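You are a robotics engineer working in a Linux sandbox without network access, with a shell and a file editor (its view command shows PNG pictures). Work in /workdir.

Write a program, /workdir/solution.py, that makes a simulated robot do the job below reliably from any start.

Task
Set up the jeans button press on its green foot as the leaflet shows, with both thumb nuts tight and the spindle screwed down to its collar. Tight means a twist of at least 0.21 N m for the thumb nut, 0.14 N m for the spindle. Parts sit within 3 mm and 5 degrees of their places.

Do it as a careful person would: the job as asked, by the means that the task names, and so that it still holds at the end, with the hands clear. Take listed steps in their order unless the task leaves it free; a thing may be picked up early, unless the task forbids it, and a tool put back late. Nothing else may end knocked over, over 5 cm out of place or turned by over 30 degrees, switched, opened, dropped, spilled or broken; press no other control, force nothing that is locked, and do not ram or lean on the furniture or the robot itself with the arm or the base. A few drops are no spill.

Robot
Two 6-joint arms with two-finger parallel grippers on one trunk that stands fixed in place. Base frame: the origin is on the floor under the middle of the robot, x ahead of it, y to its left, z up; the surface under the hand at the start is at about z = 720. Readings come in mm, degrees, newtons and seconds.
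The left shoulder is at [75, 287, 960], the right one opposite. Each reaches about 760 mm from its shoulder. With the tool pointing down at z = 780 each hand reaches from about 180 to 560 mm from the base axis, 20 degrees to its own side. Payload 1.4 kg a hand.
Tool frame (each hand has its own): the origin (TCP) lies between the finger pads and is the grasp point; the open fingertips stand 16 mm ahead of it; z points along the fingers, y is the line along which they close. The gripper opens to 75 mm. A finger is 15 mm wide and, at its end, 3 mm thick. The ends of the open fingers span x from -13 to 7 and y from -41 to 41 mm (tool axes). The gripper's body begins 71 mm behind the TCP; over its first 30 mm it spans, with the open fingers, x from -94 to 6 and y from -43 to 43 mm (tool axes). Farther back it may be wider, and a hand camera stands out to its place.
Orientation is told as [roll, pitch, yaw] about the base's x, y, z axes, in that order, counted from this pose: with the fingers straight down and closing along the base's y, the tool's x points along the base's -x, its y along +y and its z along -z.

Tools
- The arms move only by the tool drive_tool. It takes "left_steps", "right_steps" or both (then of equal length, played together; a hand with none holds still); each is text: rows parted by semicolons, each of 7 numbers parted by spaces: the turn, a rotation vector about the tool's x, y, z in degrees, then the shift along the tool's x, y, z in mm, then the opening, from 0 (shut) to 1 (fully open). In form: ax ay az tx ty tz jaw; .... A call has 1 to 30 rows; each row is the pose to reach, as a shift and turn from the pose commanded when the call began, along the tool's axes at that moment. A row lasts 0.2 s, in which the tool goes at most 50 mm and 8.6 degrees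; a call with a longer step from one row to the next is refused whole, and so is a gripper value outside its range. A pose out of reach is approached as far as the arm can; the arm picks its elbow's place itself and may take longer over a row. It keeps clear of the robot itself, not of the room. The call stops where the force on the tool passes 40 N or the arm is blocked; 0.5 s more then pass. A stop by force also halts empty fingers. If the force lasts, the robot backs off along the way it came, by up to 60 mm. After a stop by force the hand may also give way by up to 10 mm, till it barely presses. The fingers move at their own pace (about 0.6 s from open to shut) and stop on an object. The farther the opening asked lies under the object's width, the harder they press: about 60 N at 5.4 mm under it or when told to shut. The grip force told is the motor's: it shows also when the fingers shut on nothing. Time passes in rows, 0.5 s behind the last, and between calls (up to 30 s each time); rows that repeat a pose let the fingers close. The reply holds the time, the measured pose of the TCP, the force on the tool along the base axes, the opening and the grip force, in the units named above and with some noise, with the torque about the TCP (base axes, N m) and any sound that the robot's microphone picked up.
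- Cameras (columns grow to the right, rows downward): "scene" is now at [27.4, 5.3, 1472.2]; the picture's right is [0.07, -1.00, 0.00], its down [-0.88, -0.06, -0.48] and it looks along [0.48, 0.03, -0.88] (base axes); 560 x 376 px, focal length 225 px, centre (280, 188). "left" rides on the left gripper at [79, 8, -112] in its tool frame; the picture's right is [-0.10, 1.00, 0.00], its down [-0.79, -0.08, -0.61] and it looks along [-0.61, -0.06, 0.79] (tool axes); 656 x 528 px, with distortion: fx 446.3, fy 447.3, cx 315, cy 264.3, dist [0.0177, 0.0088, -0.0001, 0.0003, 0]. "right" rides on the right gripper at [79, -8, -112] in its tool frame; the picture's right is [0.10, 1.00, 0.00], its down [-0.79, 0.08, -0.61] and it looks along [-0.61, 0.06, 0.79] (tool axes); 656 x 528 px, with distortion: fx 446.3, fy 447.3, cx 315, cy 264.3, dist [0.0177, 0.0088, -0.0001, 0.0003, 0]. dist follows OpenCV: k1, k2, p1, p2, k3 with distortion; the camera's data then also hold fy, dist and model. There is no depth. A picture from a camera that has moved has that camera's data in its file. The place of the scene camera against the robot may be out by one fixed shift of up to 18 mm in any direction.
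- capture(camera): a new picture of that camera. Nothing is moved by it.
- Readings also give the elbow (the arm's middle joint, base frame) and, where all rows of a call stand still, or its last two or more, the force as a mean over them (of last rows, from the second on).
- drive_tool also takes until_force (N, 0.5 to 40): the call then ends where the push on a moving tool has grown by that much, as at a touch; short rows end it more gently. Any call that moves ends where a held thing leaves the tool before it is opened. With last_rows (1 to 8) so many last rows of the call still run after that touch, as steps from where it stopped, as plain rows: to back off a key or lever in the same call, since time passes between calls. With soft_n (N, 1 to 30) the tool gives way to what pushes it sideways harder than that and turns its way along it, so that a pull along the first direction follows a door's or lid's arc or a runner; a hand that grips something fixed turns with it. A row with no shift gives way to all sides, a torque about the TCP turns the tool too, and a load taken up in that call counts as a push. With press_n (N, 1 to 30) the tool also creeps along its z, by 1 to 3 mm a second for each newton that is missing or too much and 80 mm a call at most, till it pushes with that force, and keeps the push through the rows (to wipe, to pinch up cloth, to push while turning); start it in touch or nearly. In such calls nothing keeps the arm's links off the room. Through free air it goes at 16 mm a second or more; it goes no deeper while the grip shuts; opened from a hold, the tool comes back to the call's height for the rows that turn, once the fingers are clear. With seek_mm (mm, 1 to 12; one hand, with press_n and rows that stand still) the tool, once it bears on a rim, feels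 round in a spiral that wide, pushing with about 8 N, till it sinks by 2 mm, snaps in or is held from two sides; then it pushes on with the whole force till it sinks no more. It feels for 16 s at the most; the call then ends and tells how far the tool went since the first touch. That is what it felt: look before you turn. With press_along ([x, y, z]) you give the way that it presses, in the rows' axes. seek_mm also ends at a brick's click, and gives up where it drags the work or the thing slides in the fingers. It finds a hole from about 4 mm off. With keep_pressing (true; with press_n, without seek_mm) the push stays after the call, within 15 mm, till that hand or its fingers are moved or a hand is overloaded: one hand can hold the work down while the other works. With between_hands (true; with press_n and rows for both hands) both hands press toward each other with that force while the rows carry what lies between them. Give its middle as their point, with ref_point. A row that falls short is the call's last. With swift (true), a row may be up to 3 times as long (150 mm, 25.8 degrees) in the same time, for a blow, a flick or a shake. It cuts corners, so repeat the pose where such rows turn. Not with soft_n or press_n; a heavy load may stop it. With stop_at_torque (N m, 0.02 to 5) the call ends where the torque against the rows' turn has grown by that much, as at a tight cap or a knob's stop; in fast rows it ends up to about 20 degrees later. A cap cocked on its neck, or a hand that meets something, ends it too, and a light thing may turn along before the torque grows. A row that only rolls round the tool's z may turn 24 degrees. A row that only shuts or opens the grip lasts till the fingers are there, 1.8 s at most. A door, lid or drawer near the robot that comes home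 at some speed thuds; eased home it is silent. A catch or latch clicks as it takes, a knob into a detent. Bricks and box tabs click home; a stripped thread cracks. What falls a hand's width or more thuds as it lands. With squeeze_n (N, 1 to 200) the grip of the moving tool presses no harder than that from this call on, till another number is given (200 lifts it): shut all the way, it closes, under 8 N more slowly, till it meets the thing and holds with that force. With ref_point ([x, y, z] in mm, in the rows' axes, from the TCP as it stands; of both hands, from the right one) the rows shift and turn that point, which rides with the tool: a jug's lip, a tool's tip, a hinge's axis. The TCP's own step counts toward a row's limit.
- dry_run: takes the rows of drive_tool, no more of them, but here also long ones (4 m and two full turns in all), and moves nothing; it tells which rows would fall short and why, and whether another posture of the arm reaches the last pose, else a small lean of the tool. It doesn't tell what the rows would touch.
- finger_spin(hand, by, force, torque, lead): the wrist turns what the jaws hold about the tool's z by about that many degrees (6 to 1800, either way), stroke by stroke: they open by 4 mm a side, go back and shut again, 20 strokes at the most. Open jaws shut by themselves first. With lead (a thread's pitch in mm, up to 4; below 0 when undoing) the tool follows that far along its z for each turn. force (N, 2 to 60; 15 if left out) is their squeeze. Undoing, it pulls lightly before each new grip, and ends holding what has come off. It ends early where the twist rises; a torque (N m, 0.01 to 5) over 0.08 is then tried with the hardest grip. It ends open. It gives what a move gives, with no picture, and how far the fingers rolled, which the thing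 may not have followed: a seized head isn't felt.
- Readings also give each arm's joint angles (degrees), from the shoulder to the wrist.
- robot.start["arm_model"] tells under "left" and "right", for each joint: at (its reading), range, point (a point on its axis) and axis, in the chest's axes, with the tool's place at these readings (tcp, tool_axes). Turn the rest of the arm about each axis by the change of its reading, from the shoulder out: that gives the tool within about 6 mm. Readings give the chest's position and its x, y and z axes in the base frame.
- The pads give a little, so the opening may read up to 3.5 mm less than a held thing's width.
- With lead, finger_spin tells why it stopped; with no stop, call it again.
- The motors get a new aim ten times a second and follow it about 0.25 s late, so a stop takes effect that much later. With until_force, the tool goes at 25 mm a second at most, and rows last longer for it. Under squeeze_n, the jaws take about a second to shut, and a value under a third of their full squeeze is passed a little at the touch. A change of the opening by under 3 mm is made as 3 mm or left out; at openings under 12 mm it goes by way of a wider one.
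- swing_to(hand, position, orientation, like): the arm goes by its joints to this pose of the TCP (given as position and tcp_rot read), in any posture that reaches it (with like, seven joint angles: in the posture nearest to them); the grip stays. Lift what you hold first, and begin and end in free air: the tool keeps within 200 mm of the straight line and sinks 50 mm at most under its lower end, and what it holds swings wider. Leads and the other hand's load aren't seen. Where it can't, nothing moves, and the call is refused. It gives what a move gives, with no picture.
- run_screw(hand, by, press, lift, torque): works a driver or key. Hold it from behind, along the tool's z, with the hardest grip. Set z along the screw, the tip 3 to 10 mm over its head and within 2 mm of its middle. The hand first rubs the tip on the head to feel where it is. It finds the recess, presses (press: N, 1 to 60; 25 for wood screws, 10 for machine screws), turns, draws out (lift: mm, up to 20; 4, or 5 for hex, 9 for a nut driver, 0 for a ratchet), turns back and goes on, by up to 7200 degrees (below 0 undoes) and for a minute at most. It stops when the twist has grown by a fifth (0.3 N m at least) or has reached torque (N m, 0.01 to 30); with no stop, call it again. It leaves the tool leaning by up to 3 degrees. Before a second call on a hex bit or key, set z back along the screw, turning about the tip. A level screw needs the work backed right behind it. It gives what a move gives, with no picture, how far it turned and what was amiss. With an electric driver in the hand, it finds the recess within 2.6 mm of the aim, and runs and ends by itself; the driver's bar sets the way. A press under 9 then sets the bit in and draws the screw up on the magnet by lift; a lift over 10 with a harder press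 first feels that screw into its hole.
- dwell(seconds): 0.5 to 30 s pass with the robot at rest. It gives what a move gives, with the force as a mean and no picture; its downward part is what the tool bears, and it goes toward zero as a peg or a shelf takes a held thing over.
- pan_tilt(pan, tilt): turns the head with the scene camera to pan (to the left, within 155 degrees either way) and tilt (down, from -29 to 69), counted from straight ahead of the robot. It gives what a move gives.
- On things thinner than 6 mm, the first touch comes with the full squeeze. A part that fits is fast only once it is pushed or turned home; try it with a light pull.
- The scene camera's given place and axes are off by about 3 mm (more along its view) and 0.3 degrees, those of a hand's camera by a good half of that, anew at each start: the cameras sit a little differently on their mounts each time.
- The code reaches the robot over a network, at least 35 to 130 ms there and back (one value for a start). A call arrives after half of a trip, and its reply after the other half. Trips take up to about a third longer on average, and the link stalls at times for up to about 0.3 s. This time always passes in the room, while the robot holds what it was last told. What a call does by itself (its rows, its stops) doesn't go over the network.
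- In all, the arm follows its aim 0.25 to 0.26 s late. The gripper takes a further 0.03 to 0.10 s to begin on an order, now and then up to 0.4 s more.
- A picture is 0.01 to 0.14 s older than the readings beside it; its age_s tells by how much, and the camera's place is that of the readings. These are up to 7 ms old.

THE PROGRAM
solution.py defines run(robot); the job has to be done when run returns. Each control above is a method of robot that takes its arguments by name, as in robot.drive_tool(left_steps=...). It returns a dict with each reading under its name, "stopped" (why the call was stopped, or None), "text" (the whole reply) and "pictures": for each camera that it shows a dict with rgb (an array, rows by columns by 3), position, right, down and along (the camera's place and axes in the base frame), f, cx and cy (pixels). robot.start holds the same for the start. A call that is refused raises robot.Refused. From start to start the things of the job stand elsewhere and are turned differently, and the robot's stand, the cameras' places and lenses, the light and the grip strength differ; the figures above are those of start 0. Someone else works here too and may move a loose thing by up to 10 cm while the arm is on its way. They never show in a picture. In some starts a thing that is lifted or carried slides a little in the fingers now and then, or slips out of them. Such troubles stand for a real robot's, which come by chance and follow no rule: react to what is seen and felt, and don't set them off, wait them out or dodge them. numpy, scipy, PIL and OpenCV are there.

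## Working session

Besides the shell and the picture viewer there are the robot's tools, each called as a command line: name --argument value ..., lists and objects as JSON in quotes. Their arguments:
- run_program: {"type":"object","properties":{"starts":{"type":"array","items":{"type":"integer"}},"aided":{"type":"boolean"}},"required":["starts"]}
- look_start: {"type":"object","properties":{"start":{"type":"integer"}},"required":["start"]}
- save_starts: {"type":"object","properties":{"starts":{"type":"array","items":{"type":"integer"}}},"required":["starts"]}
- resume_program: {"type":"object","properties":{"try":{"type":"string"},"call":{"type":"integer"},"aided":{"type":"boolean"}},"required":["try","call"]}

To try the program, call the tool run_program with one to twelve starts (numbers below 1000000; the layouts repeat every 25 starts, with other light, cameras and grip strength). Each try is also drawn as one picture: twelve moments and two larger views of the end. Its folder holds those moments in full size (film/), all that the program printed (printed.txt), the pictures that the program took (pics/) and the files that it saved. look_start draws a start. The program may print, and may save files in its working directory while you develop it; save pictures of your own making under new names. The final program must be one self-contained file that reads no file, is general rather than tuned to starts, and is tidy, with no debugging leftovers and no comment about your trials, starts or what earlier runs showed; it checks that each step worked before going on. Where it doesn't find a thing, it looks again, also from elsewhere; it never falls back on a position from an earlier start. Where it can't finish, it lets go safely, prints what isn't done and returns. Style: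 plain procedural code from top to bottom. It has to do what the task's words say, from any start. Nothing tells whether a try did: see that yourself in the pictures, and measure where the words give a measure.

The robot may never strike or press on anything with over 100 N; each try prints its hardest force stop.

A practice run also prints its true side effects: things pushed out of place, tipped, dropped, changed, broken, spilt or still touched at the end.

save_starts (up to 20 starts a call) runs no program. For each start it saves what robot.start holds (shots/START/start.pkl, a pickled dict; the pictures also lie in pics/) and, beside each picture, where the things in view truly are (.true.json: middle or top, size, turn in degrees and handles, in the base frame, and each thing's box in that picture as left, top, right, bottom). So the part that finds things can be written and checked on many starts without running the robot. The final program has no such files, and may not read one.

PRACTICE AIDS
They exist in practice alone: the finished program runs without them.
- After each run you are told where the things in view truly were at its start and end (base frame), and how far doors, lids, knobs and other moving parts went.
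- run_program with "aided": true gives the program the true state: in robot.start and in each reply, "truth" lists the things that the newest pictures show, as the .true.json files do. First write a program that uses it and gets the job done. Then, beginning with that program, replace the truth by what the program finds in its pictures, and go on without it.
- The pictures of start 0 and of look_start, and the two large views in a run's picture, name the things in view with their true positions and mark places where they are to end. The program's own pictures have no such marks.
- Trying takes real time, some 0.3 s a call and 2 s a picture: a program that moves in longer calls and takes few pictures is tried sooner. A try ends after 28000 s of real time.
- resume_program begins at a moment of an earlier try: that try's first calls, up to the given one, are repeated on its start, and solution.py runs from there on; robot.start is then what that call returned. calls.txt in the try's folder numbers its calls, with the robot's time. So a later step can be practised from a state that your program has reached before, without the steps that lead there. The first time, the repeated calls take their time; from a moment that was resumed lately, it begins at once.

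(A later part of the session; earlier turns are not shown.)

```bash
cd /workdir && cat src/f_motion.py src/g_plan.py
```

```text
# ---------------------------------------------------------------- moving

FULL_GAP = 75.0
FRICTION = np.array([0.17, 0.8, 0.55, 0.45, 0.5, 0.42])   # degrees by which a moving joint trails its command
STIFFNESS = np.array([1.4, 1.4, 1.4, 0.2, 0.2, 0.2])       # N m for each degree


def gap_of(hand):
    return STATE['reply'][hand + '_finger_gap']


def line(A, B, step=30.0):
    """Poses on the straight way from A to B."""
    way = untwist(inv(A) @ B)
    count = int(max(1, np.ceil(np.linalg.norm(way[:3]) / step - 0.01), np.ceil(np.linalg.norm(way[3:]) / 6.5)))
    return [A @ twist(way * (i + 1) / count) for i in range(count)]


def lag(hand):
    return joints(hand, STATE['command'][hand]) - joints(hand, read_pose(hand))


def drive(hand, commands, gap=None, **options):
    """Sends poses as the motors read them. Returns why the robot stopped early, or None."""
    STATE['gap'][hand] = STATE['gap'][hand] if gap is None else float(np.clip(gap, 0, FULL_GAP))
    poses = []
    for command in commands:
        last = poses[-1] if poses else STATE['command'][hand]
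        way = untwist(inv(last) @ command)
        poses += line(last, command) if np.linalg.norm(way[:3]) > 48 or np.linalg.norm(way[3:]) > 8.3 else [command]
    while poses:
        start, rows = STATE['command'][hand], []
        while poses and len(rows) < 30 and not (rows and np.linalg.norm(rows[-1][3:]) > 165):
            rows.append(untwist(inv(start) @ poses.pop(0)))
        text = '; '.join(' '.join('%.4f' % v for v in (*row[3:], *row[:3], STATE['gap'][hand] / FULL_GAP)) for row in rows)
        reply = STATE['reply'] = STATE['robot'].drive_tool(**{hand + '_steps': text}, **options)
        STATE['command'][hand] = start @ twist(rows[-1])
        trace(hand, options)  #D
        if reply['stopped'] or 'short by' in reply['text']:
            STATE['command'][hand], STATE['strain'][hand] = read_pose(hand), np.zeros(6)
            STATE['adrift'] = set(SIDE)
            say('  STOP', reply['stopped'], extra(reply)[:170])  #D
            return reply['stopped'] or 'a pose was out of reach'
    return None


def strain(hand, q, force):
    """How far the commands have to lead the joints for the tool to push with this force."""
    T, axes, points = chain(hand, q)
    return np.cross(axes, T[:3, 3] - points) @ force / 1000 / STIFFNESS


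def follow(hand, path, gap=None, force=(0, 0, 0), learn=0.0):
    """Leads the tool through true poses, with each joint's command ahead by its friction and by the force."""
    last, command = joints(hand, read_pose(hand)), joints(hand, STATE['command'][hand]) - STATE['strain'][hand]
    way, commands = np.zeros(6), []
    for T, push in zip(path, np.broadcast_to(force, (len(path), 3))):
        q = read_joints(hand, T)
        if q[2] < min(JOINT_LOW[2] - 3, last[2] - 1):
            return 'a pose is out of reach'
        moves = np.abs(q - last) > 0.04
        way[moves], last[moves] = np.sign(q - last)[moves], q[moves]
        lead = STATE['bias'][hand] + strain(hand, q, [0, 0, 9.81 * STATE['load'][hand]]) + FRICTION * way
        command = np.where(way != 0, last + lead, command)
        pushing = strain(hand, q, push)
        commands.append(chain(hand, command + pushing)[0])
    STATE['strain'][hand] = pushing
    stopped = drive(hand, commands, gap)
    if not stopped:
        STATE['bias'][hand] += learn * np.abs(way) * np.clip(last - joints(hand, read_pose(hand)), -3, 3)
    return stopped


def glide(hand, path, gap=None, learn=0.3):
    """A move through free air. What is missed at its end corrects the next commands."""
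    stopped = follow(hand, path, gap, learn=learn)
    if stopped:
        raise Trouble('the %s hand was stopped: %s' % (hand, stopped))


def move(hand, goal, gap=None, step=30.0):
    glide(hand, line(tool(hand), goal, step), gap)


def pose_error(T, goal, point):
    """How far a point that rides with the tool lies from its goal, and with less weight how far the tool is turned."""
    return np.r_[apply(goal, point) - apply(T, point), untwist(goal @ inv(T))[3:] * [0.15, 0.15, 0.7]]


def miss(hand, goal, point):
    return np.linalg.norm(np.delete(pose_error(tool(hand), goal, point), 2))


def sparing(hand, goal, point):
    """A pose that puts the point where goal does, but leaves alone the joints with play where they are nearly right."""
    now, q = true_joints(hand, read_pose(hand)), joints(hand, goal)
    free = np.ones(6, bool)
    for joint, near in ((0, 0.3), (4, 0.15), (5, 0.3)):
        if abs(q[joint] - now[joint]) < near:
            q[joint], free[joint] = now[joint], False
            T, axes, points = chain(hand, q)
            rates = np.c_[np.radians(np.cross(axes, apply(T, point) - points)), axes * [0.15, 0.15, 0.7]]
            q[free] += np.linalg.lstsq(rates[free].T, pose_error(T, goal, point), rcond=1e-3)[0]
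    return chain(hand, q)[0]


def come_down(hand, goal, point=(0, 0, 0), tolerance=0.8, tries=4):
    """Comes down to goal from just above, again until it hits: only so does friction repeat itself."""
    for attempt in range(tries):
        end = sparing(hand, goal, point)
        above = raised(hand, end, end[2, 3] + 10)
        glide(hand, line(tool(hand), above, 10) + line(above, end, 2.5), learn=0.7 if attempt == 0 else 0.5)
        if miss(hand, goal, point) < tolerance and abs(tool(hand)[2, 3] - goal[2, 3]) < 2.2:
            break
    say('    down', attempt, apply(tool(hand), point) - apply(goal, point), round(np.linalg.norm(untwist(inv(goal) @ tool(hand))[3:]), 2))  #D


def resync(hand):
    """After a stop the commanded pose is unknown, so it is set anew. Only in free air."""
    if hand in STATE['adrift']:
        T = read_pose(hand)
        angles = Rotation.from_matrix(T[:3, :3] @ DOWN).as_euler('xyz', degrees=True)
        try:
            STATE['reply'] = STATE['robot'].swing_to(hand=hand, position=T[:3, 3].tolist(), orientation=angles.tolist())
        except STATE['robot'].Refused:
            say('  swing refused')  #D
            return
        STATE['command'][hand], STATE['bias'][hand], STATE['strain'][hand] = T, np.zeros(6), np.zeros(6)
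        STATE['adrift'].discard(hand)


def raised(hand, T, z):
    """The pose at height z or above, shifted as far as the reach and the robot's body demand."""
    T = flat(z=max(0, z - T[2, 3])) @ T
    inward = apply(flat(yaw=heading(hand, T[:3, 3])), [-8, 0, 0])
    for _ in range(15):
        if joints(hand, T)[2] < JOINT_LOW[2] + 6:
            T = flat(*inward) @ T
        elif off_body(hand, T) < 20:
            T = flat(x=6) @ T
    return T


def clear_height():
    """With the TCP this high, an empty hand passes over everything."""
    return TABLE + (245 if 'spindle' in fitted_names() else 170)


def travel(hand, goal, gap=None, higher=0.0):
    """Goes up, over by the joints and down to the goal."""
    z = clear_height() + higher
    here = tool(hand)
    up, over = raised(hand, here, z), raised(hand, goal, z)
    path = line(here, up) if up[2, 3] > here[2, 3] + 3 else []
    if hand in STATE['adrift']:
        if path:
            follow(hand, path)
        resync(hand)
        up = raised(hand, tool(hand), z)
        path = line(tool(hand), up)
    a, b = joints(hand, up), joints(hand, over)
    count = int(np.ceil(max(np.abs(b - a).max() / 5, np.linalg.norm(up[:3, 3] - over[:3, 3]) / 35, 1)))
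    for share in np.arange(1, count + 1) / count:
        path.append(raised(hand, chain(hand, a + (b - a) * share)[0], z - 5))
    if over[2, 3] > goal[2, 3] + 1:
        path += line(over, goal)
    glide(hand, path, gap)


def rest_pose(hand):
    return pose(aim(0, 25), [300, 340 * SIDE[hand], 1090])


def parked(hand):
    return np.linalg.norm(tool(hand)[:3, 3] - rest_pose(hand)[:3, 3]) < 40


def park(hand):
    """Takes the hand out of the head camera's view and the other hand's way."""
    if not parked(hand):
        travel(hand, rest_pose(hand), higher=40)
        STATE['adrift'].add(hand)


def set_fingers(hand, gap, squeeze=None):
    options = {} if squeeze is None else dict(squeeze_n=squeeze)
    drive(hand, [STATE['command'][hand]] * 2, gap, **options)

# ---------------------------------------------------------------- choosing a grip

# below: how far the part hangs under its origin. pin: how much of that goes into a hole.
# period: the turn after which it looks the same (0: any). rims: the heights over its seat at which it has to
# find a hole or a post. pitch: of its thread. tight: the twist that it needs, in N m.
# squeeze, turning: the grip for carrying and for turning it, in N. step: the turn between readings of the twist.
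PARTS = {
    'die': dict(below=13, pin=13, period=0, squeeze=200, mass=0.08, rims=(12.5,)),
    'sleeve': dict(below=0, pin=0, period=0, squeeze=15, mass=0.02, rims=(98, 70)),
    'plate': dict(below=12, pin=0, period=180, squeeze=200, mass=0.5, rims=(62, 33.5)),
    'bridge': dict(below=0, pin=0, period=180, squeeze=200, mass=0.55, rims=(29,)),
    'nut': dict(below=0, pin=0, period=0, squeeze=30, mass=0.07, rims=(10,),
                pitch=1.25, tight=0.21, turning=34, step=30),
    'spindle': dict(below=45, pin=45, period=60, squeeze=200, mass=0.12, rims=(45,),
                    pitch=1.5, tight=0.14, turning=9, step=15),
}


def grip(name, width, tip, period=0, shift=0.0, roll=0.0):
    """A way to hold a part: its width there, the fingertips' height over its origin, the turn after which the
    grip fits again, how far it lies toward the part's near end and how far the tool leans sideways."""
    return dict(name=name, width=width, tip=tip, period=period, shift=shift, roll=roll)


GRIPS = {g['name']: g for g in (grip('die', 28, 3), grip('sleeve', 26, 23), grip('plate', 32, 0, 180),
                                grip('bridge', 32, 4, 180), grip('nut', 28, 5.5), grip('spindle', 46, 22, 60))}
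# These only serve to fetch a part that lies too far for the usual grip.
FAR_GRIPS = [grip('bridge', 28, 19), grip('plate', 32, 0, 180, shift=48), grip('plate', 32, 0, 180, shift=57),
             grip('plate', 35, 1.5, 180, roll=24), grip('plate', 35, 1.5, 180, roll=-24), grip('sleeve', 26, 28, shift=4)]
THREAD = 8.0   # the height over their seats at which the nuts and the spindle meet their threads
PAD_MIDDLE = np.array([0.0, 0.0, 8.0])
SPARE_GAP = 18.0
TILTS = range(5, 56, 5)


def gripper_points(gap):
    """Points on the surface of the fingers, the body, the wrist and the camera, in the tool's frame."""
    if gap not in STATE['clouds']:
        points = []
        for z in np.linspace(16, -58, 22):
            back = np.interp(-z, [-16, -13.5, 5, 26, 42, 55], [-4, -7, -22, -40, -60, -94])
            front = np.interp(-z, [-16, -12], [4, 7])
            thick = np.interp(-z, [-16, -2, 15, 22, 36, 58], [3, 4.7, 8, 11, 18, 28])
            for x in np.linspace(back, front, int((front - back) / 5) + 2):
                across = np.linspace(0, thick, int(thick / 5) + 2 if x in (back, front) else 2)
                points += [(x, side * (gap / 2 + y), z) for side in (-1, 1) for y in across]
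        points += [(x, y, -58) for x in np.arange(-94, 8, 6) for y in np.arange(-gap / 2, gap / 2, 6)]
        points += [(x, y, z) for z in (-71, -85, -101) for x in np.linspace(-94, 6, 15) for y in np.linspace(-43, 43, 13)
                   if x in (-94, 6) or abs(y) == 43]
        points += [(-44 + 36 * np.cos(a), 36 * np.sin(a), z) for z in range(-110, -210, -12) for a in np.arange(0, 6.2, 0.3)]
        points += [(x, y, -108) for x in range(0, 66, 7) for y in (-16, -8, 0, 8, 16)]
        points += [(x, y, z) for x in range(64, 104, 7) for y in range(-24, 25, 8) for z in (-102, -118, -134)]
        STATE['clouds'][gap] = np.array(points, float)
    return STATE['clouds'][gap]


def beside(points, p):
    """How far points lie to the side of a prism."""
    return np.hypot(*np.maximum(np.abs(points[:, :2] - p['at']) - p['core'], 0).T) - p['radius']


def distance_to(points, things):
    return np.min([beside(apply(inv(place), points), p) for model, place in things for p in model], axis=0)


def clearance(T, gap, things):
    """The least distance between the gripper at T and the things, or the table beyond the fingertips."""
    local = gripper_points(round(gap))
    points = apply(T, local)
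    low, tall = (distances[tuple(cells(points).T)] for distances in STATE['surroundings'])
    least = min(points[local[:, 2] < -40, 2].min() - TABLE - 4, np.maximum(low, points[:, 2] - TABLE - 45).min(), tall.min() - 8)
    for model, place in things:
        top = place[2, 3] + max(p['z'][1] for p in model)
        near = points[(points[:, 2] < top + 12) & (np.hypot(*(points[:, :2] - place[:2, 3]).T) < 130)]
        if len(near):
            near = apply(inv(place), near)
            for p in model:
                if p['kind'] != 'hole':
                    least = min(least, np.maximum(beside(near, p), near[:, 2] - p['z'][1]).min())
    return least


def grip_pose(how, place, yaw, tilt):
    """The tool's pose that holds the upright part at place."""
    R = aim(0, tilt)
    depth = -min((R @ [4, 0, 16])[2], (R @ [7, 0, 12])[2])
    T = pose(R, [-how['shift'] - (R @ PAD_MIDDLE)[0], 0, how['tip'] + depth])
    middle = flat(z=7)
    return flat(*place[:3, 3], yaw) @ middle @ pose(about(0, how['roll']), [0, 0, 0]) @ inv(middle) @ T


def ease(hand, T, rise, gap, things):
    """Rates a tool pose, with the way up from it: 0 where it can't be used, 1 where all is roomy."""
    spare = min(room(hand, T), room(hand, flat(z=rise) @ T))
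    if spare <= 0:
        return 0.0
    free = clearance(T, gap, things)
    return float(ramp(spare, -8, 24) * ramp(free, 0.5, 4) * ramp(free, -20, 8))


def behind_post(hand, T, place):
    """Whether a post hides a part at place from the hand's camera."""
    ray = apply(inv(foot_place()), np.linspace(place[:3, 3], apply(T, STATE['mount'][hand][:3, 3]), 20))
    ray = ray[(ray[:, 2] < STUD_TOP) & (np.hypot(*(ray - ray[0])[:, :2].T) > 25)]
    return bool((np.hypot(np.abs(ray[:, 0]) - POST_X, ray[:, 1]) < 17).any())


def best_yaw(hand, how, place, tilt, rise, spare_gap, things):
    """The easiest way to hold a part at place with this tilt: (ease, yaw)."""
    rated = []
    for yaw in yaw_of(place) + np.arange(0, 360, how['period'] or 10):
        off = abs(wrap(yaw - heading(hand, place[:3, 3])))
        T = grip_pose(how, place, yaw, tilt)
        rating = ease(hand, T, rise, how['width'] + spare_gap, things) if off < 135 else 0
        if rating and not how['period'] and behind_post(hand, T, place):
            rating *= 0.3
        rated.append((rating * (1 - off / 600), yaw))
    return max(rated)


def stroke_range(hand, how, place, tilt, rise, things):
    """The widest range of yaws through which the hand can turn a part at place: (from, to), clockwise."""
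    best, start = (0, 0), None
    for yaw in heading(hand, place[:3, 3]) + np.arange(110, -111, -10):
        if ease(hand, grip_pose(how, place, yaw, tilt), rise, how['width'] + 14, things) < 0.3:
            start = None
        else:
            start = yaw if start is None else start
            best = max(best, (start, yaw), key=lambda r: r[0] - r[1])
    return best


def ways_to_seat(name, seat):
    """With which hands and tilts the part can be put on its seat: {(hand, tilt): (ease, yaw)}."""
    how, rise, things = GRIPS[name], PARTS[name]['rims'][0] + 15, press_things() + loose_things()
    seat, ways = foot_place() @ seat, {}
    for hand in SIDE:
        for tilt in TILTS:
            if name == 'nut':
                first, last = stroke_range(hand, how, seat, tilt, rise, things)
                ways[hand, tilt] = (float(ramp(first - last, 30, 130) * ramp(first - last, -900, 220)), first)
            else:
                free = dict(how, period=0) if name == 'spindle' else how
                ways[hand, tilt] = best_yaw(hand, free, flat(z=3) @ seat, tilt, rise, 5, things)
    return {key: way for key, way in ways.items() if way[0] > 0}


def plan_grip(how, place, ways):
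    """The best of these ways for a part that lies at place: its hand, tilt and yaws. None if there is none."""
    things = press_things() + loose_things(but=place)
    best = dict(ease=0.0)
    for (hand, tilt), (putting, seat_yaw) in sorted(ways.items(), key=lambda way: -way[1][0]):
        putting *= 1 - abs(tilt - 15) / 120
        if putting > best['ease']:
            taking, yaw = best_yaw(hand, how, place, tilt, PARTS[how['name']]['below'] + 25, SPARE_GAP, things)
            if taking * putting > best['ease']:
                best = dict(ease=taking * putting, name=how['name'], how=how, hand=hand, tilt=tilt, yaw=yaw, seat_yaw=seat_yaw)
    return best if best['ease'] else None


def free_spots(name):
    """Places on the table with room around them for this part, those within easy reach of both hands first."""
    need = 105 if PARTS[name]['period'] == 180 else 55
    spots = np.array([(x, y, TABLE) for x in range(290, 560, 20) for y in range(-400, 401, 20)], float)
    spare = np.minimum(STATE['surroundings'][0][tuple(cells(spots).T)], distance_to(spots, press_things() + loose_things()))
    cost = np.hypot(spots[:, 0] - 360, spots[:, 1] / 2) + 6 * np.maximum(need - spare, 0)
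    return [flat(*spots[i, :2], TABLE + PARTS[name]['below']) for i in np.argsort(cost) if spare[i] > need - 25]


def plan_relay(name, place, ways):
    """A way to bring a part to a spot on the table from which one of these ways works. None if there is none."""
    anyhow = {(hand, tilt): (1.0, 0.0) for hand in SIDE for tilt in TILTS}
    plans = [plan_grip(how, place, anyhow) for how in [GRIPS[name]] + FAR_GRIPS if how['name'] == name]
    things = press_things() + loose_things(but=place)
    for plan in sorted(filter(None, plans), key=lambda p: -p['ease'] * (3 if p['how'] is GRIPS[name] else 1)):
        hand, how = plan['hand'], plan['how']
        held = inv(grip_pose(how, place, plan['yaw'], plan['tilt'])) @ place
        spots = [spot for spot in free_spots(name) if apart(spot, flat(*arm_base(hand))) < 540]
        for spot in spots[:40:4]:
            for yaw in heading(hand, spot[:3, 3]) + np.array([0, -30, 30, -60, 60, -90, 90]):
                T = grip_pose(how, spot, yaw, plan['tilt'])
                if ease(hand, T, 40, how['width'] + SPARE_GAP, things) > 0.6:
                    onward = plan_grip(GRIPS[name], T @ held, ways)
                    if onward and onward['ease'] > 0.5 * max(way[0] for way in ways.values()):
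                        return dict(plan, spot=T @ held, seat_yaw=yaw)
    return None


def viewpoint(hand, point, yaw, tilt, z):
    """A tool pose at height z from which the camera sees point just beyond the fingertips."""
    R = aim(yaw, tilt)
    seat = STATE['mount'][hand]
    ray, eye = R @ seat[:3, :3] @ [0, -0.22, 1], R @ seat[:3, 3]
    return pose(R, point - eye + ray * (z + eye[2] - point[2]) / ray[2])


def best_viewpoint(hand, point, yaw, tilt, z):
    """The viewpoint within reach that is nearest to this yaw and tilt."""
    ahead = heading(hand, point)
    options = [(abs(wrap(y - yaw)) + 2 * abs(t - tilt), y, t) for y in [yaw, *(ahead + np.arange(-90, 91, 15))]
               for t in range(0, 45, 5)]
    for _, y, t in sorted(options):
        T = viewpoint(hand, point, y, t, z)
        if room(hand, T) > 8 and clearance(T, FULL_GAP, []) > 12:
            return T
    return None
```

```bash
cd /workdir && cat src/h_find.py src/i_take.py
```

```text
# ---------------------------------------------------------------- what stands where

KIT = {'bridge': 1, 'sleeve': 2, 'nut': 2, 'full block': 1, 'plate on rest': 1}
HEAD_POSES = ((0, 58), (22, 52), (-22, 52), (0, 66))


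def fitted_names():
    return [name for name, _ in STATE['fitted']]


def press_things():
    """The foot and the parts that are on it, as (model, place)."""
    foot = foot_place()
    return [(MODELS['foot'], foot)] + [(MODELS[name], foot @ seat) for name, seat in STATE['fitted']]


def loose_things(but=None):
    """The things on the table as (model, place), but for the part at one place."""
    return [(MODELS[name], place) for _, name, place in STATE['loose'] + STATE['astray']
            if but is None or apart(place, but) > 15 or 'block' in name]


def head_view(pan, tilt):
    for hand in SIDE:
        park(hand)
    if STATE['head'] != (pan, tilt):
        STATE['reply'], STATE['head'] = STATE['robot'].pan_tilt(pan=pan, tilt=tilt), (pan, tilt)
    view = prepare(STATE['robot'].capture(camera='scene')['pictures']['scene'])
    view['camera'] = STATE['head shift'] @ view['camera']
    keep('scene', view)  #D
    return view


def best_kit(seen):
    """The likeliest sightings of the things that are not yet on the press."""
    seen = [s for s in sorted(seen, key=lambda s: -s[0]) if np.abs(apply(inv(foot_place()), s[2][:3, 3])[:2] / [100, 50]).max() > 1]
    return [s for name, count in KIT.items() for s in [s for s in seen if s[1] == name][:count - fitted_names().count(name)]]


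def note(view, shrink):
    """Notes the loose things in a view. Those out of its sight, as behind the press, stay as they were noted."""
    press = np.max([silhouette(view, model, place) for model, place in press_things()], axis=0)
    unseen = grown(press, 2 * shrink) | view['hidden']

    def in_sight(place):
        point = apply(inv(view['camera']) @ place, [(0, 0, 10)])
        column, row = project(view, point)[0].round().astype(int)
        return point[0, 2] > 0 and 8 < row < press.shape[0] - 8 and 8 < column < press.shape[1] - 8 and not unseen[row, column]

    seen = [s for s in sightings(view, shrink) if in_sight(s[2])]
    kept = [s for s in STATE['loose'] if not in_sight(s[2]) and all(apart(s[2], new[2]) > 24 for new in seen)]
    STATE['loose'] = best_kit(seen + [(0.9 * likeness, name, place) for likeness, name, place in kept])
    say('survey', *['%s %.2f %s' % (n[:6], l, T[:2, 3].round()) for l, n, T in STATE['loose']])  #D


def forget(place):
    for kind in ('loose', 'astray'):
        STATE[kind] = [s for s in STATE[kind] if apart(s[2], place) > 24]


def look_at(point, z):
    """A view of a point from the hand that is nearer to it, or None."""
    for hand in sorted(SIDE, key=lambda hand: np.linalg.norm(point - arm_base(hand))):
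        T = best_viewpoint(hand, point, heading(hand, point), 10, z)
        if T is not None:
            park(other(hand))
            travel(hand, T, FULL_GAP)
            return look(hand)
    return None


def views():
    """Views of the table with how far to shrink them: from the head, then from the hands, first behind the press."""
    for pan, tilt in HEAD_POSES:
        yield head_view(pan, tilt), 1
    x, y = foot_place()[:2, 3]
    for point in [(x + 110, y + 60), (x + 110, y - 60)] + [(x, y) for y in (300, 0, -300) for x in (300, 540)]:
        view = look_at(np.array([*point, TABLE]), TABLE + 260)
        if view:
            yield view, 4


def survey(wanted):
    """Looks round until the wanted thing shows. Returns the places of such things."""
    for view, shrink in views():
        note(view, shrink)
        places = [place for _, name, place in STATE['loose'] if name == wanted]
        if places:
            return places
    raise Trouble('it is nowhere to be seen')


def see_foot(hand, first):
    """Measures the foot with the hand's camera and adds that to the calibration."""
    view = look(hand)
    _, place = search(view, MODELS['foot'], foot_place(), 120 if first else 40, (-6, 0, 6) if first else (0,), 4)
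    found = fit(view, MODELS['foot'], place, [30, 30, 30, 8, 8, 8], reaches=(20, 14, 10, 6, 4, 3, 2))
    say('  foot', hand, round(found['share'], 2), found['good'], untwist(inv(foot_place()) @ found['place']))  #D
    if found['share'] < 0.5 or found['good'] < 80:
        return False
    STATE['foot views'].append((hand, view['joints'] - STATE['errors'][OFFSETS[hand]],
                                inv(view['camera']) @ found['place'], found['info']))
    solve_errors()
    return True


def calibrate(hand):
    """Looks at the foot from several sides, which tells where the hand and its camera truly are."""
    good = 0
    for swing, tilt, higher in ((0, 15, 30), (-35, 35, 0), (-75, 10, 0), (-20, 0, 20), (35, 35, 0), (75, 10, 0),
                                (0, 25, 60), (-50, 20, 60), (50, 20, 60), (0, 35, 20)):
        middle = apply(foot_place(), [0, 0, 25])
        T = best_viewpoint(hand, middle, heading(hand, middle) + swing, tilt, clear_height() + higher)
        if T is not None and good < 6:
            try:
                travel(hand, T, FULL_GAP)
            except Trouble:
                continue
            good += see_foot(hand, good == 0)
    park(hand)
    if good < 3:
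        raise Trouble('the %s camera does not make out the foot' % hand)


def find_foot():
    for pan, tilt in HEAD_POSES:
        view = head_view(pan, tilt)
        seen = sightings(view)
        feet = [place for _, name, place in seen if name == 'foot']
        if feet:
            break
    else:
        raise Trouble('the foot is nowhere to be seen')
    STATE['foot'] = feet[0]
    kit = [(MODELS['foot'], STATE['foot'])] + [(MODELS[name], place) for _, name, place in best_kit(seen)]
    STATE['surroundings'] = map_surroundings(view, kit)
    for hand in SIDE:
        calibrate(hand)
    STATE['head shift'] = flat(*(foot_place()[:2, 3] - STATE['foot'][:2, 3]))
    view['camera'] = STATE['head shift'] @ view['camera']
    STATE['surroundings'] = map_surroundings(view, [(model, STATE['head shift'] @ place) for model, place in kit])
    note(view, 1)
    say('errors', STATE['errors'], 'foot', foot_place()[:3, 3])  #D


# ---------------------------------------------------------------- taking a part

# What a part is seen as while it waits in its holder: for the head camera, for the hand's, and its place in it.
HOLDERS = {'die': ('full block', 'full block', flat(DIE_X, 0, BLOCK_TOP)),
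           'spindle': ('full block', 'block with spindle', flat(SPINDLE_X, 0, COLLAR_Z)),
           'plate': ('plate on rest', 'plate on rest', flat(z=REST_TOP))}


def holder(name):
    return HOLDERS[name] if name in HOLDERS and not STATE['astray'] else (name, name, flat())


def upper(name):
    """A part's model without the pin or shank that sticks in a hole."""
    return [p for p in MODELS[name] if p['z'][1] > 0 or p['kind'] == 'cover']


def post_mask(view, place):
    """The mask of the view, widened by a post that stands between the camera and place."""
    hidden, eye = view['hidden'].copy(), view['camera']
    for post in (foot_place() @ flat(side * POST_X) for side in (-1, 1)):
        if 20 < apart(post, place) and apart(post, eye) < apart(place, eye) and apply(inv(eye) @ post, [0, 0, 110])[2] > 25:
            hidden |= grown(silhouette(view, POST, post), 5)
    return hidden


def hiding(view, place, things):
    """The mask of the view, widened by the things that stand between the camera and place."""
    hidden = view['hidden'].copy()
    eye = view['camera']
    for model, where in things:
        if apart(where, place) > 40 and apart(where, eye) < apart(place, eye) and apply(inv(eye), where[:3, 3])[2] > 90:
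            hidden |= grown(silhouette(view, model, where), 3)
    return hidden


def find_near(view, model, expected, span, yaws, sigma, things):
    """The better of two fits: one from the expected place, one from where the colours look most like the model."""
    likeness, start = search(view, model, expected, span, yaws, 4 if span > 40 and len(yaws) > 1 else 2)
    fits = [fit(view, model, T, sigma, reaches=(12, 8, 6, 4, 3, 2), hidden=hiding(view, T, things)) for T in (start, expected)]
    found = max(fits, key=lambda f: f['good'] * f['share'])
    say('  near', round(likeness, 2), [(round(float(f["share"]), 2), f["good"]) for f in fits], found['place'][:3, 3], untwist(inv(expected) @ found['place']))  #D
    if likeness < 0.45 or found['share'] < 0.4 or found['good'] < 25:
        raise Trouble('it is not where it was seen')
    return found['place']


def locate(hand, name, expected, span):
    """Measures the place of a part that stands on the table or in its holder, near where it is expected."""
    view, period = look(hand), PARTS[name]['period']
    _, seen_as, inside = holder(name)
    things = press_things() + loose_things(but=expected)
    if seen_as == name:
        yaws = (-8, -4, 0, 4, 8) if period else (0,)
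        return find_near(view, MODELS[name], expected, span, yaws, [8, 8, 2.5, 0.3, 0.3, 5 if period else 0.01], things)
    things = [(model, place) for model, place in things if apart(place, expected @ inv(inside)) > 30]
    place = find_near(view, MODELS[seen_as], expected @ inv(inside), span, (-8, -4, 0, 4, 8), [8, 8, 2.5, 0.3, 0.3, 5], things)
    yaws = {0: (0,), 60: range(-30, 30, 10), 180: (-4, 0, 4)}[period]
    part = find_near(view, upper(name), place @ inside, 16, yaws, [2, 2, 1, 0.3, 0.3, 5 if period else 0.01], things)
    return part if name == 'plate' else place @ inside @ flat(yaw=yaw_of(inv(place @ inside) @ part))


def holds(plan):
    hand = plan['hand']
    return STATE['reply'][hand + '_gripper_force'] > 2 and abs(gap_of(hand) - plan['how']['width'] + 1) < 5.5


def in_hand(view, plan, sigma):
    """Measures how the part lies in the tool's frame, also after it has slid."""
    if not holds(plan):
        raise Trouble('it is not in the fingers')
    name, held = plan['name'], plan['held']
    place = view['tool'] @ held
    hidden = post_mask(view, place)
    turning = sigma * (0.7 if PARTS[name]['period'] else 0.01)
    best = fit(view, MODELS[name], place, [sigma] * 3 + [0.7 * sigma] * 2 + [turning], reaches=(8, 6, 4, 3, 2), hidden=hidden)
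    if best['share'] < 0.6:
        for drop, pivot in ((3, 0), (7, 0), (11, 0), (15, 0), (0, 6), (0, -6), (7, 6), (7, -6), (0, 14), (0, -14)):
            start = flat(z=-drop) @ view['tool'] @ twist([0, 0, 0, 0, pivot, 0]) @ held
            found = fit(view, MODELS[name], start, [3, 3, 3, 3, 3, turning], reaches=(12, 8, 6, 4, 3, 2), hidden=hidden)
            if found['good'] > max(1.15 * best['good'] + 5, 25):
                best = found
    plan['held'] = inv(view['tool']) @ best['place']
    say('  in hand', name, round(best['share'], 2), best['good'], untwist(inv(held) @ plan['held']), 'y', plan['held'][1, 3].round(1))  #D


def pick_up(plan, place, attempt):
    """Looks at the part from near by, grips it and lifts it. Notes its pose in the tool's frame."""
    name, hand, how = plan['name'], plan['hand'], plan['how']
    unturned = yaw_of(place)
    middle = (place @ inv(holder(name)[2]))[:3, 3] + [0, 0, 15]
    T = best_viewpoint(hand, middle, plan['yaw'] + (0, 25, -25)[attempt % 3], 5, clear_height())
    if T is None:
        raise Trouble('no hand can look at it')
    park(other(hand))
    travel(hand, T, FULL_GAP)
    try:
        place = locate(hand, name, place, 60)
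    except Trouble:
        forget(place @ inv(holder(name)[2]))
        raise
    things = press_things() + loose_things(but=place)
    rating, plan['yaw'] = best_yaw(hand, how, place, plan['tilt'], PARTS[name]['below'] + 25, SPARE_GAP, things)
    goal = grip_pose(how, place, plan['yaw'], plan['tilt'])
    if room(hand, goal) < -6:
        raise Trouble('it is out of reach')
    travel(hand, raised(hand, goal, goal[2, 3] + 42), higher=-25)
    place = locate(hand, name, flat(*place[:3, 3], unturned) if name == 'spindle' else place, 24)
    if how['period']:
        plan['yaw'] = yaw_of(place) + how['period'] * round((plan['yaw'] - yaw_of(place)) / how['period'])
    goal = grip_pose(how, place, plan['yaw'], plan['tilt'])
    move(hand, flat(z=22) @ goal, how['width'] + SPARE_GAP)
    come_down(hand, goal, PAD_MIDDLE, 1.2)
    if np.linalg.norm(tool(hand)[:3, 3] - goal[:3, 3]) > 5:
        raise Trouble('the fingers did not get round it')
    STATE['plan'] = plan
    set_fingers(hand, 0, PARTS[name]['squeeze'])
    plan['held'] = inv(tool(hand)) @ place
    say('  gripped', gap_of(hand), STATE['reply'][hand + '_gripper_force'], untwist(inv(goal) @ tool(hand)))  #D
    if not holds(plan):
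        raise Trouble('the fingers shut beside it')
    STATE['load'][hand] = PARTS[name]['mass']
    if holder(name)[0] == name:
        forget(place)
    move(hand, flat(z=PARTS[name]['below'] + 22) @ tool(hand), step=8)
    in_hand(look(hand), plan, 2)


def take(name, seat, attempt):
    """Picks the part up so that it can go on its seat. One that lies badly is first set down elsewhere."""
    for _ in range(2):
        wanted, _, inside = holder(name)
        places = [place for _, _, place in STATE['astray']] or [place @ inside for place in survey(wanted)]
        ways = ways_to_seat(name, seat)
        plans = [(plan_grip(GRIPS[name], place, ways), place) for place in places]
        if not any(plan for plan, _ in plans) and name != 'spindle':
            plans = [(plan_relay(name, place, ways), place) for place in places]
        if not any(plan for plan, _ in plans):
            break
        plan, place = max((pair for pair in plans if pair[0]), key=lambda pair: pair[0]['ease'])
        say('plan', {k: v for k, v in plan.items() if k not in ('how', 'spot')}, *([list(plan['how'].values()), plan['spot'][:2, 3]] if 'spot' in plan else []))  #D
        pick_up(plan, place, attempt)
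        if 'spot' not in plan:
            plan['seat'] = seat
            return plan
        set_down(plan, plan['spot'])
    raise Trouble('no hand can take it to its place')
```

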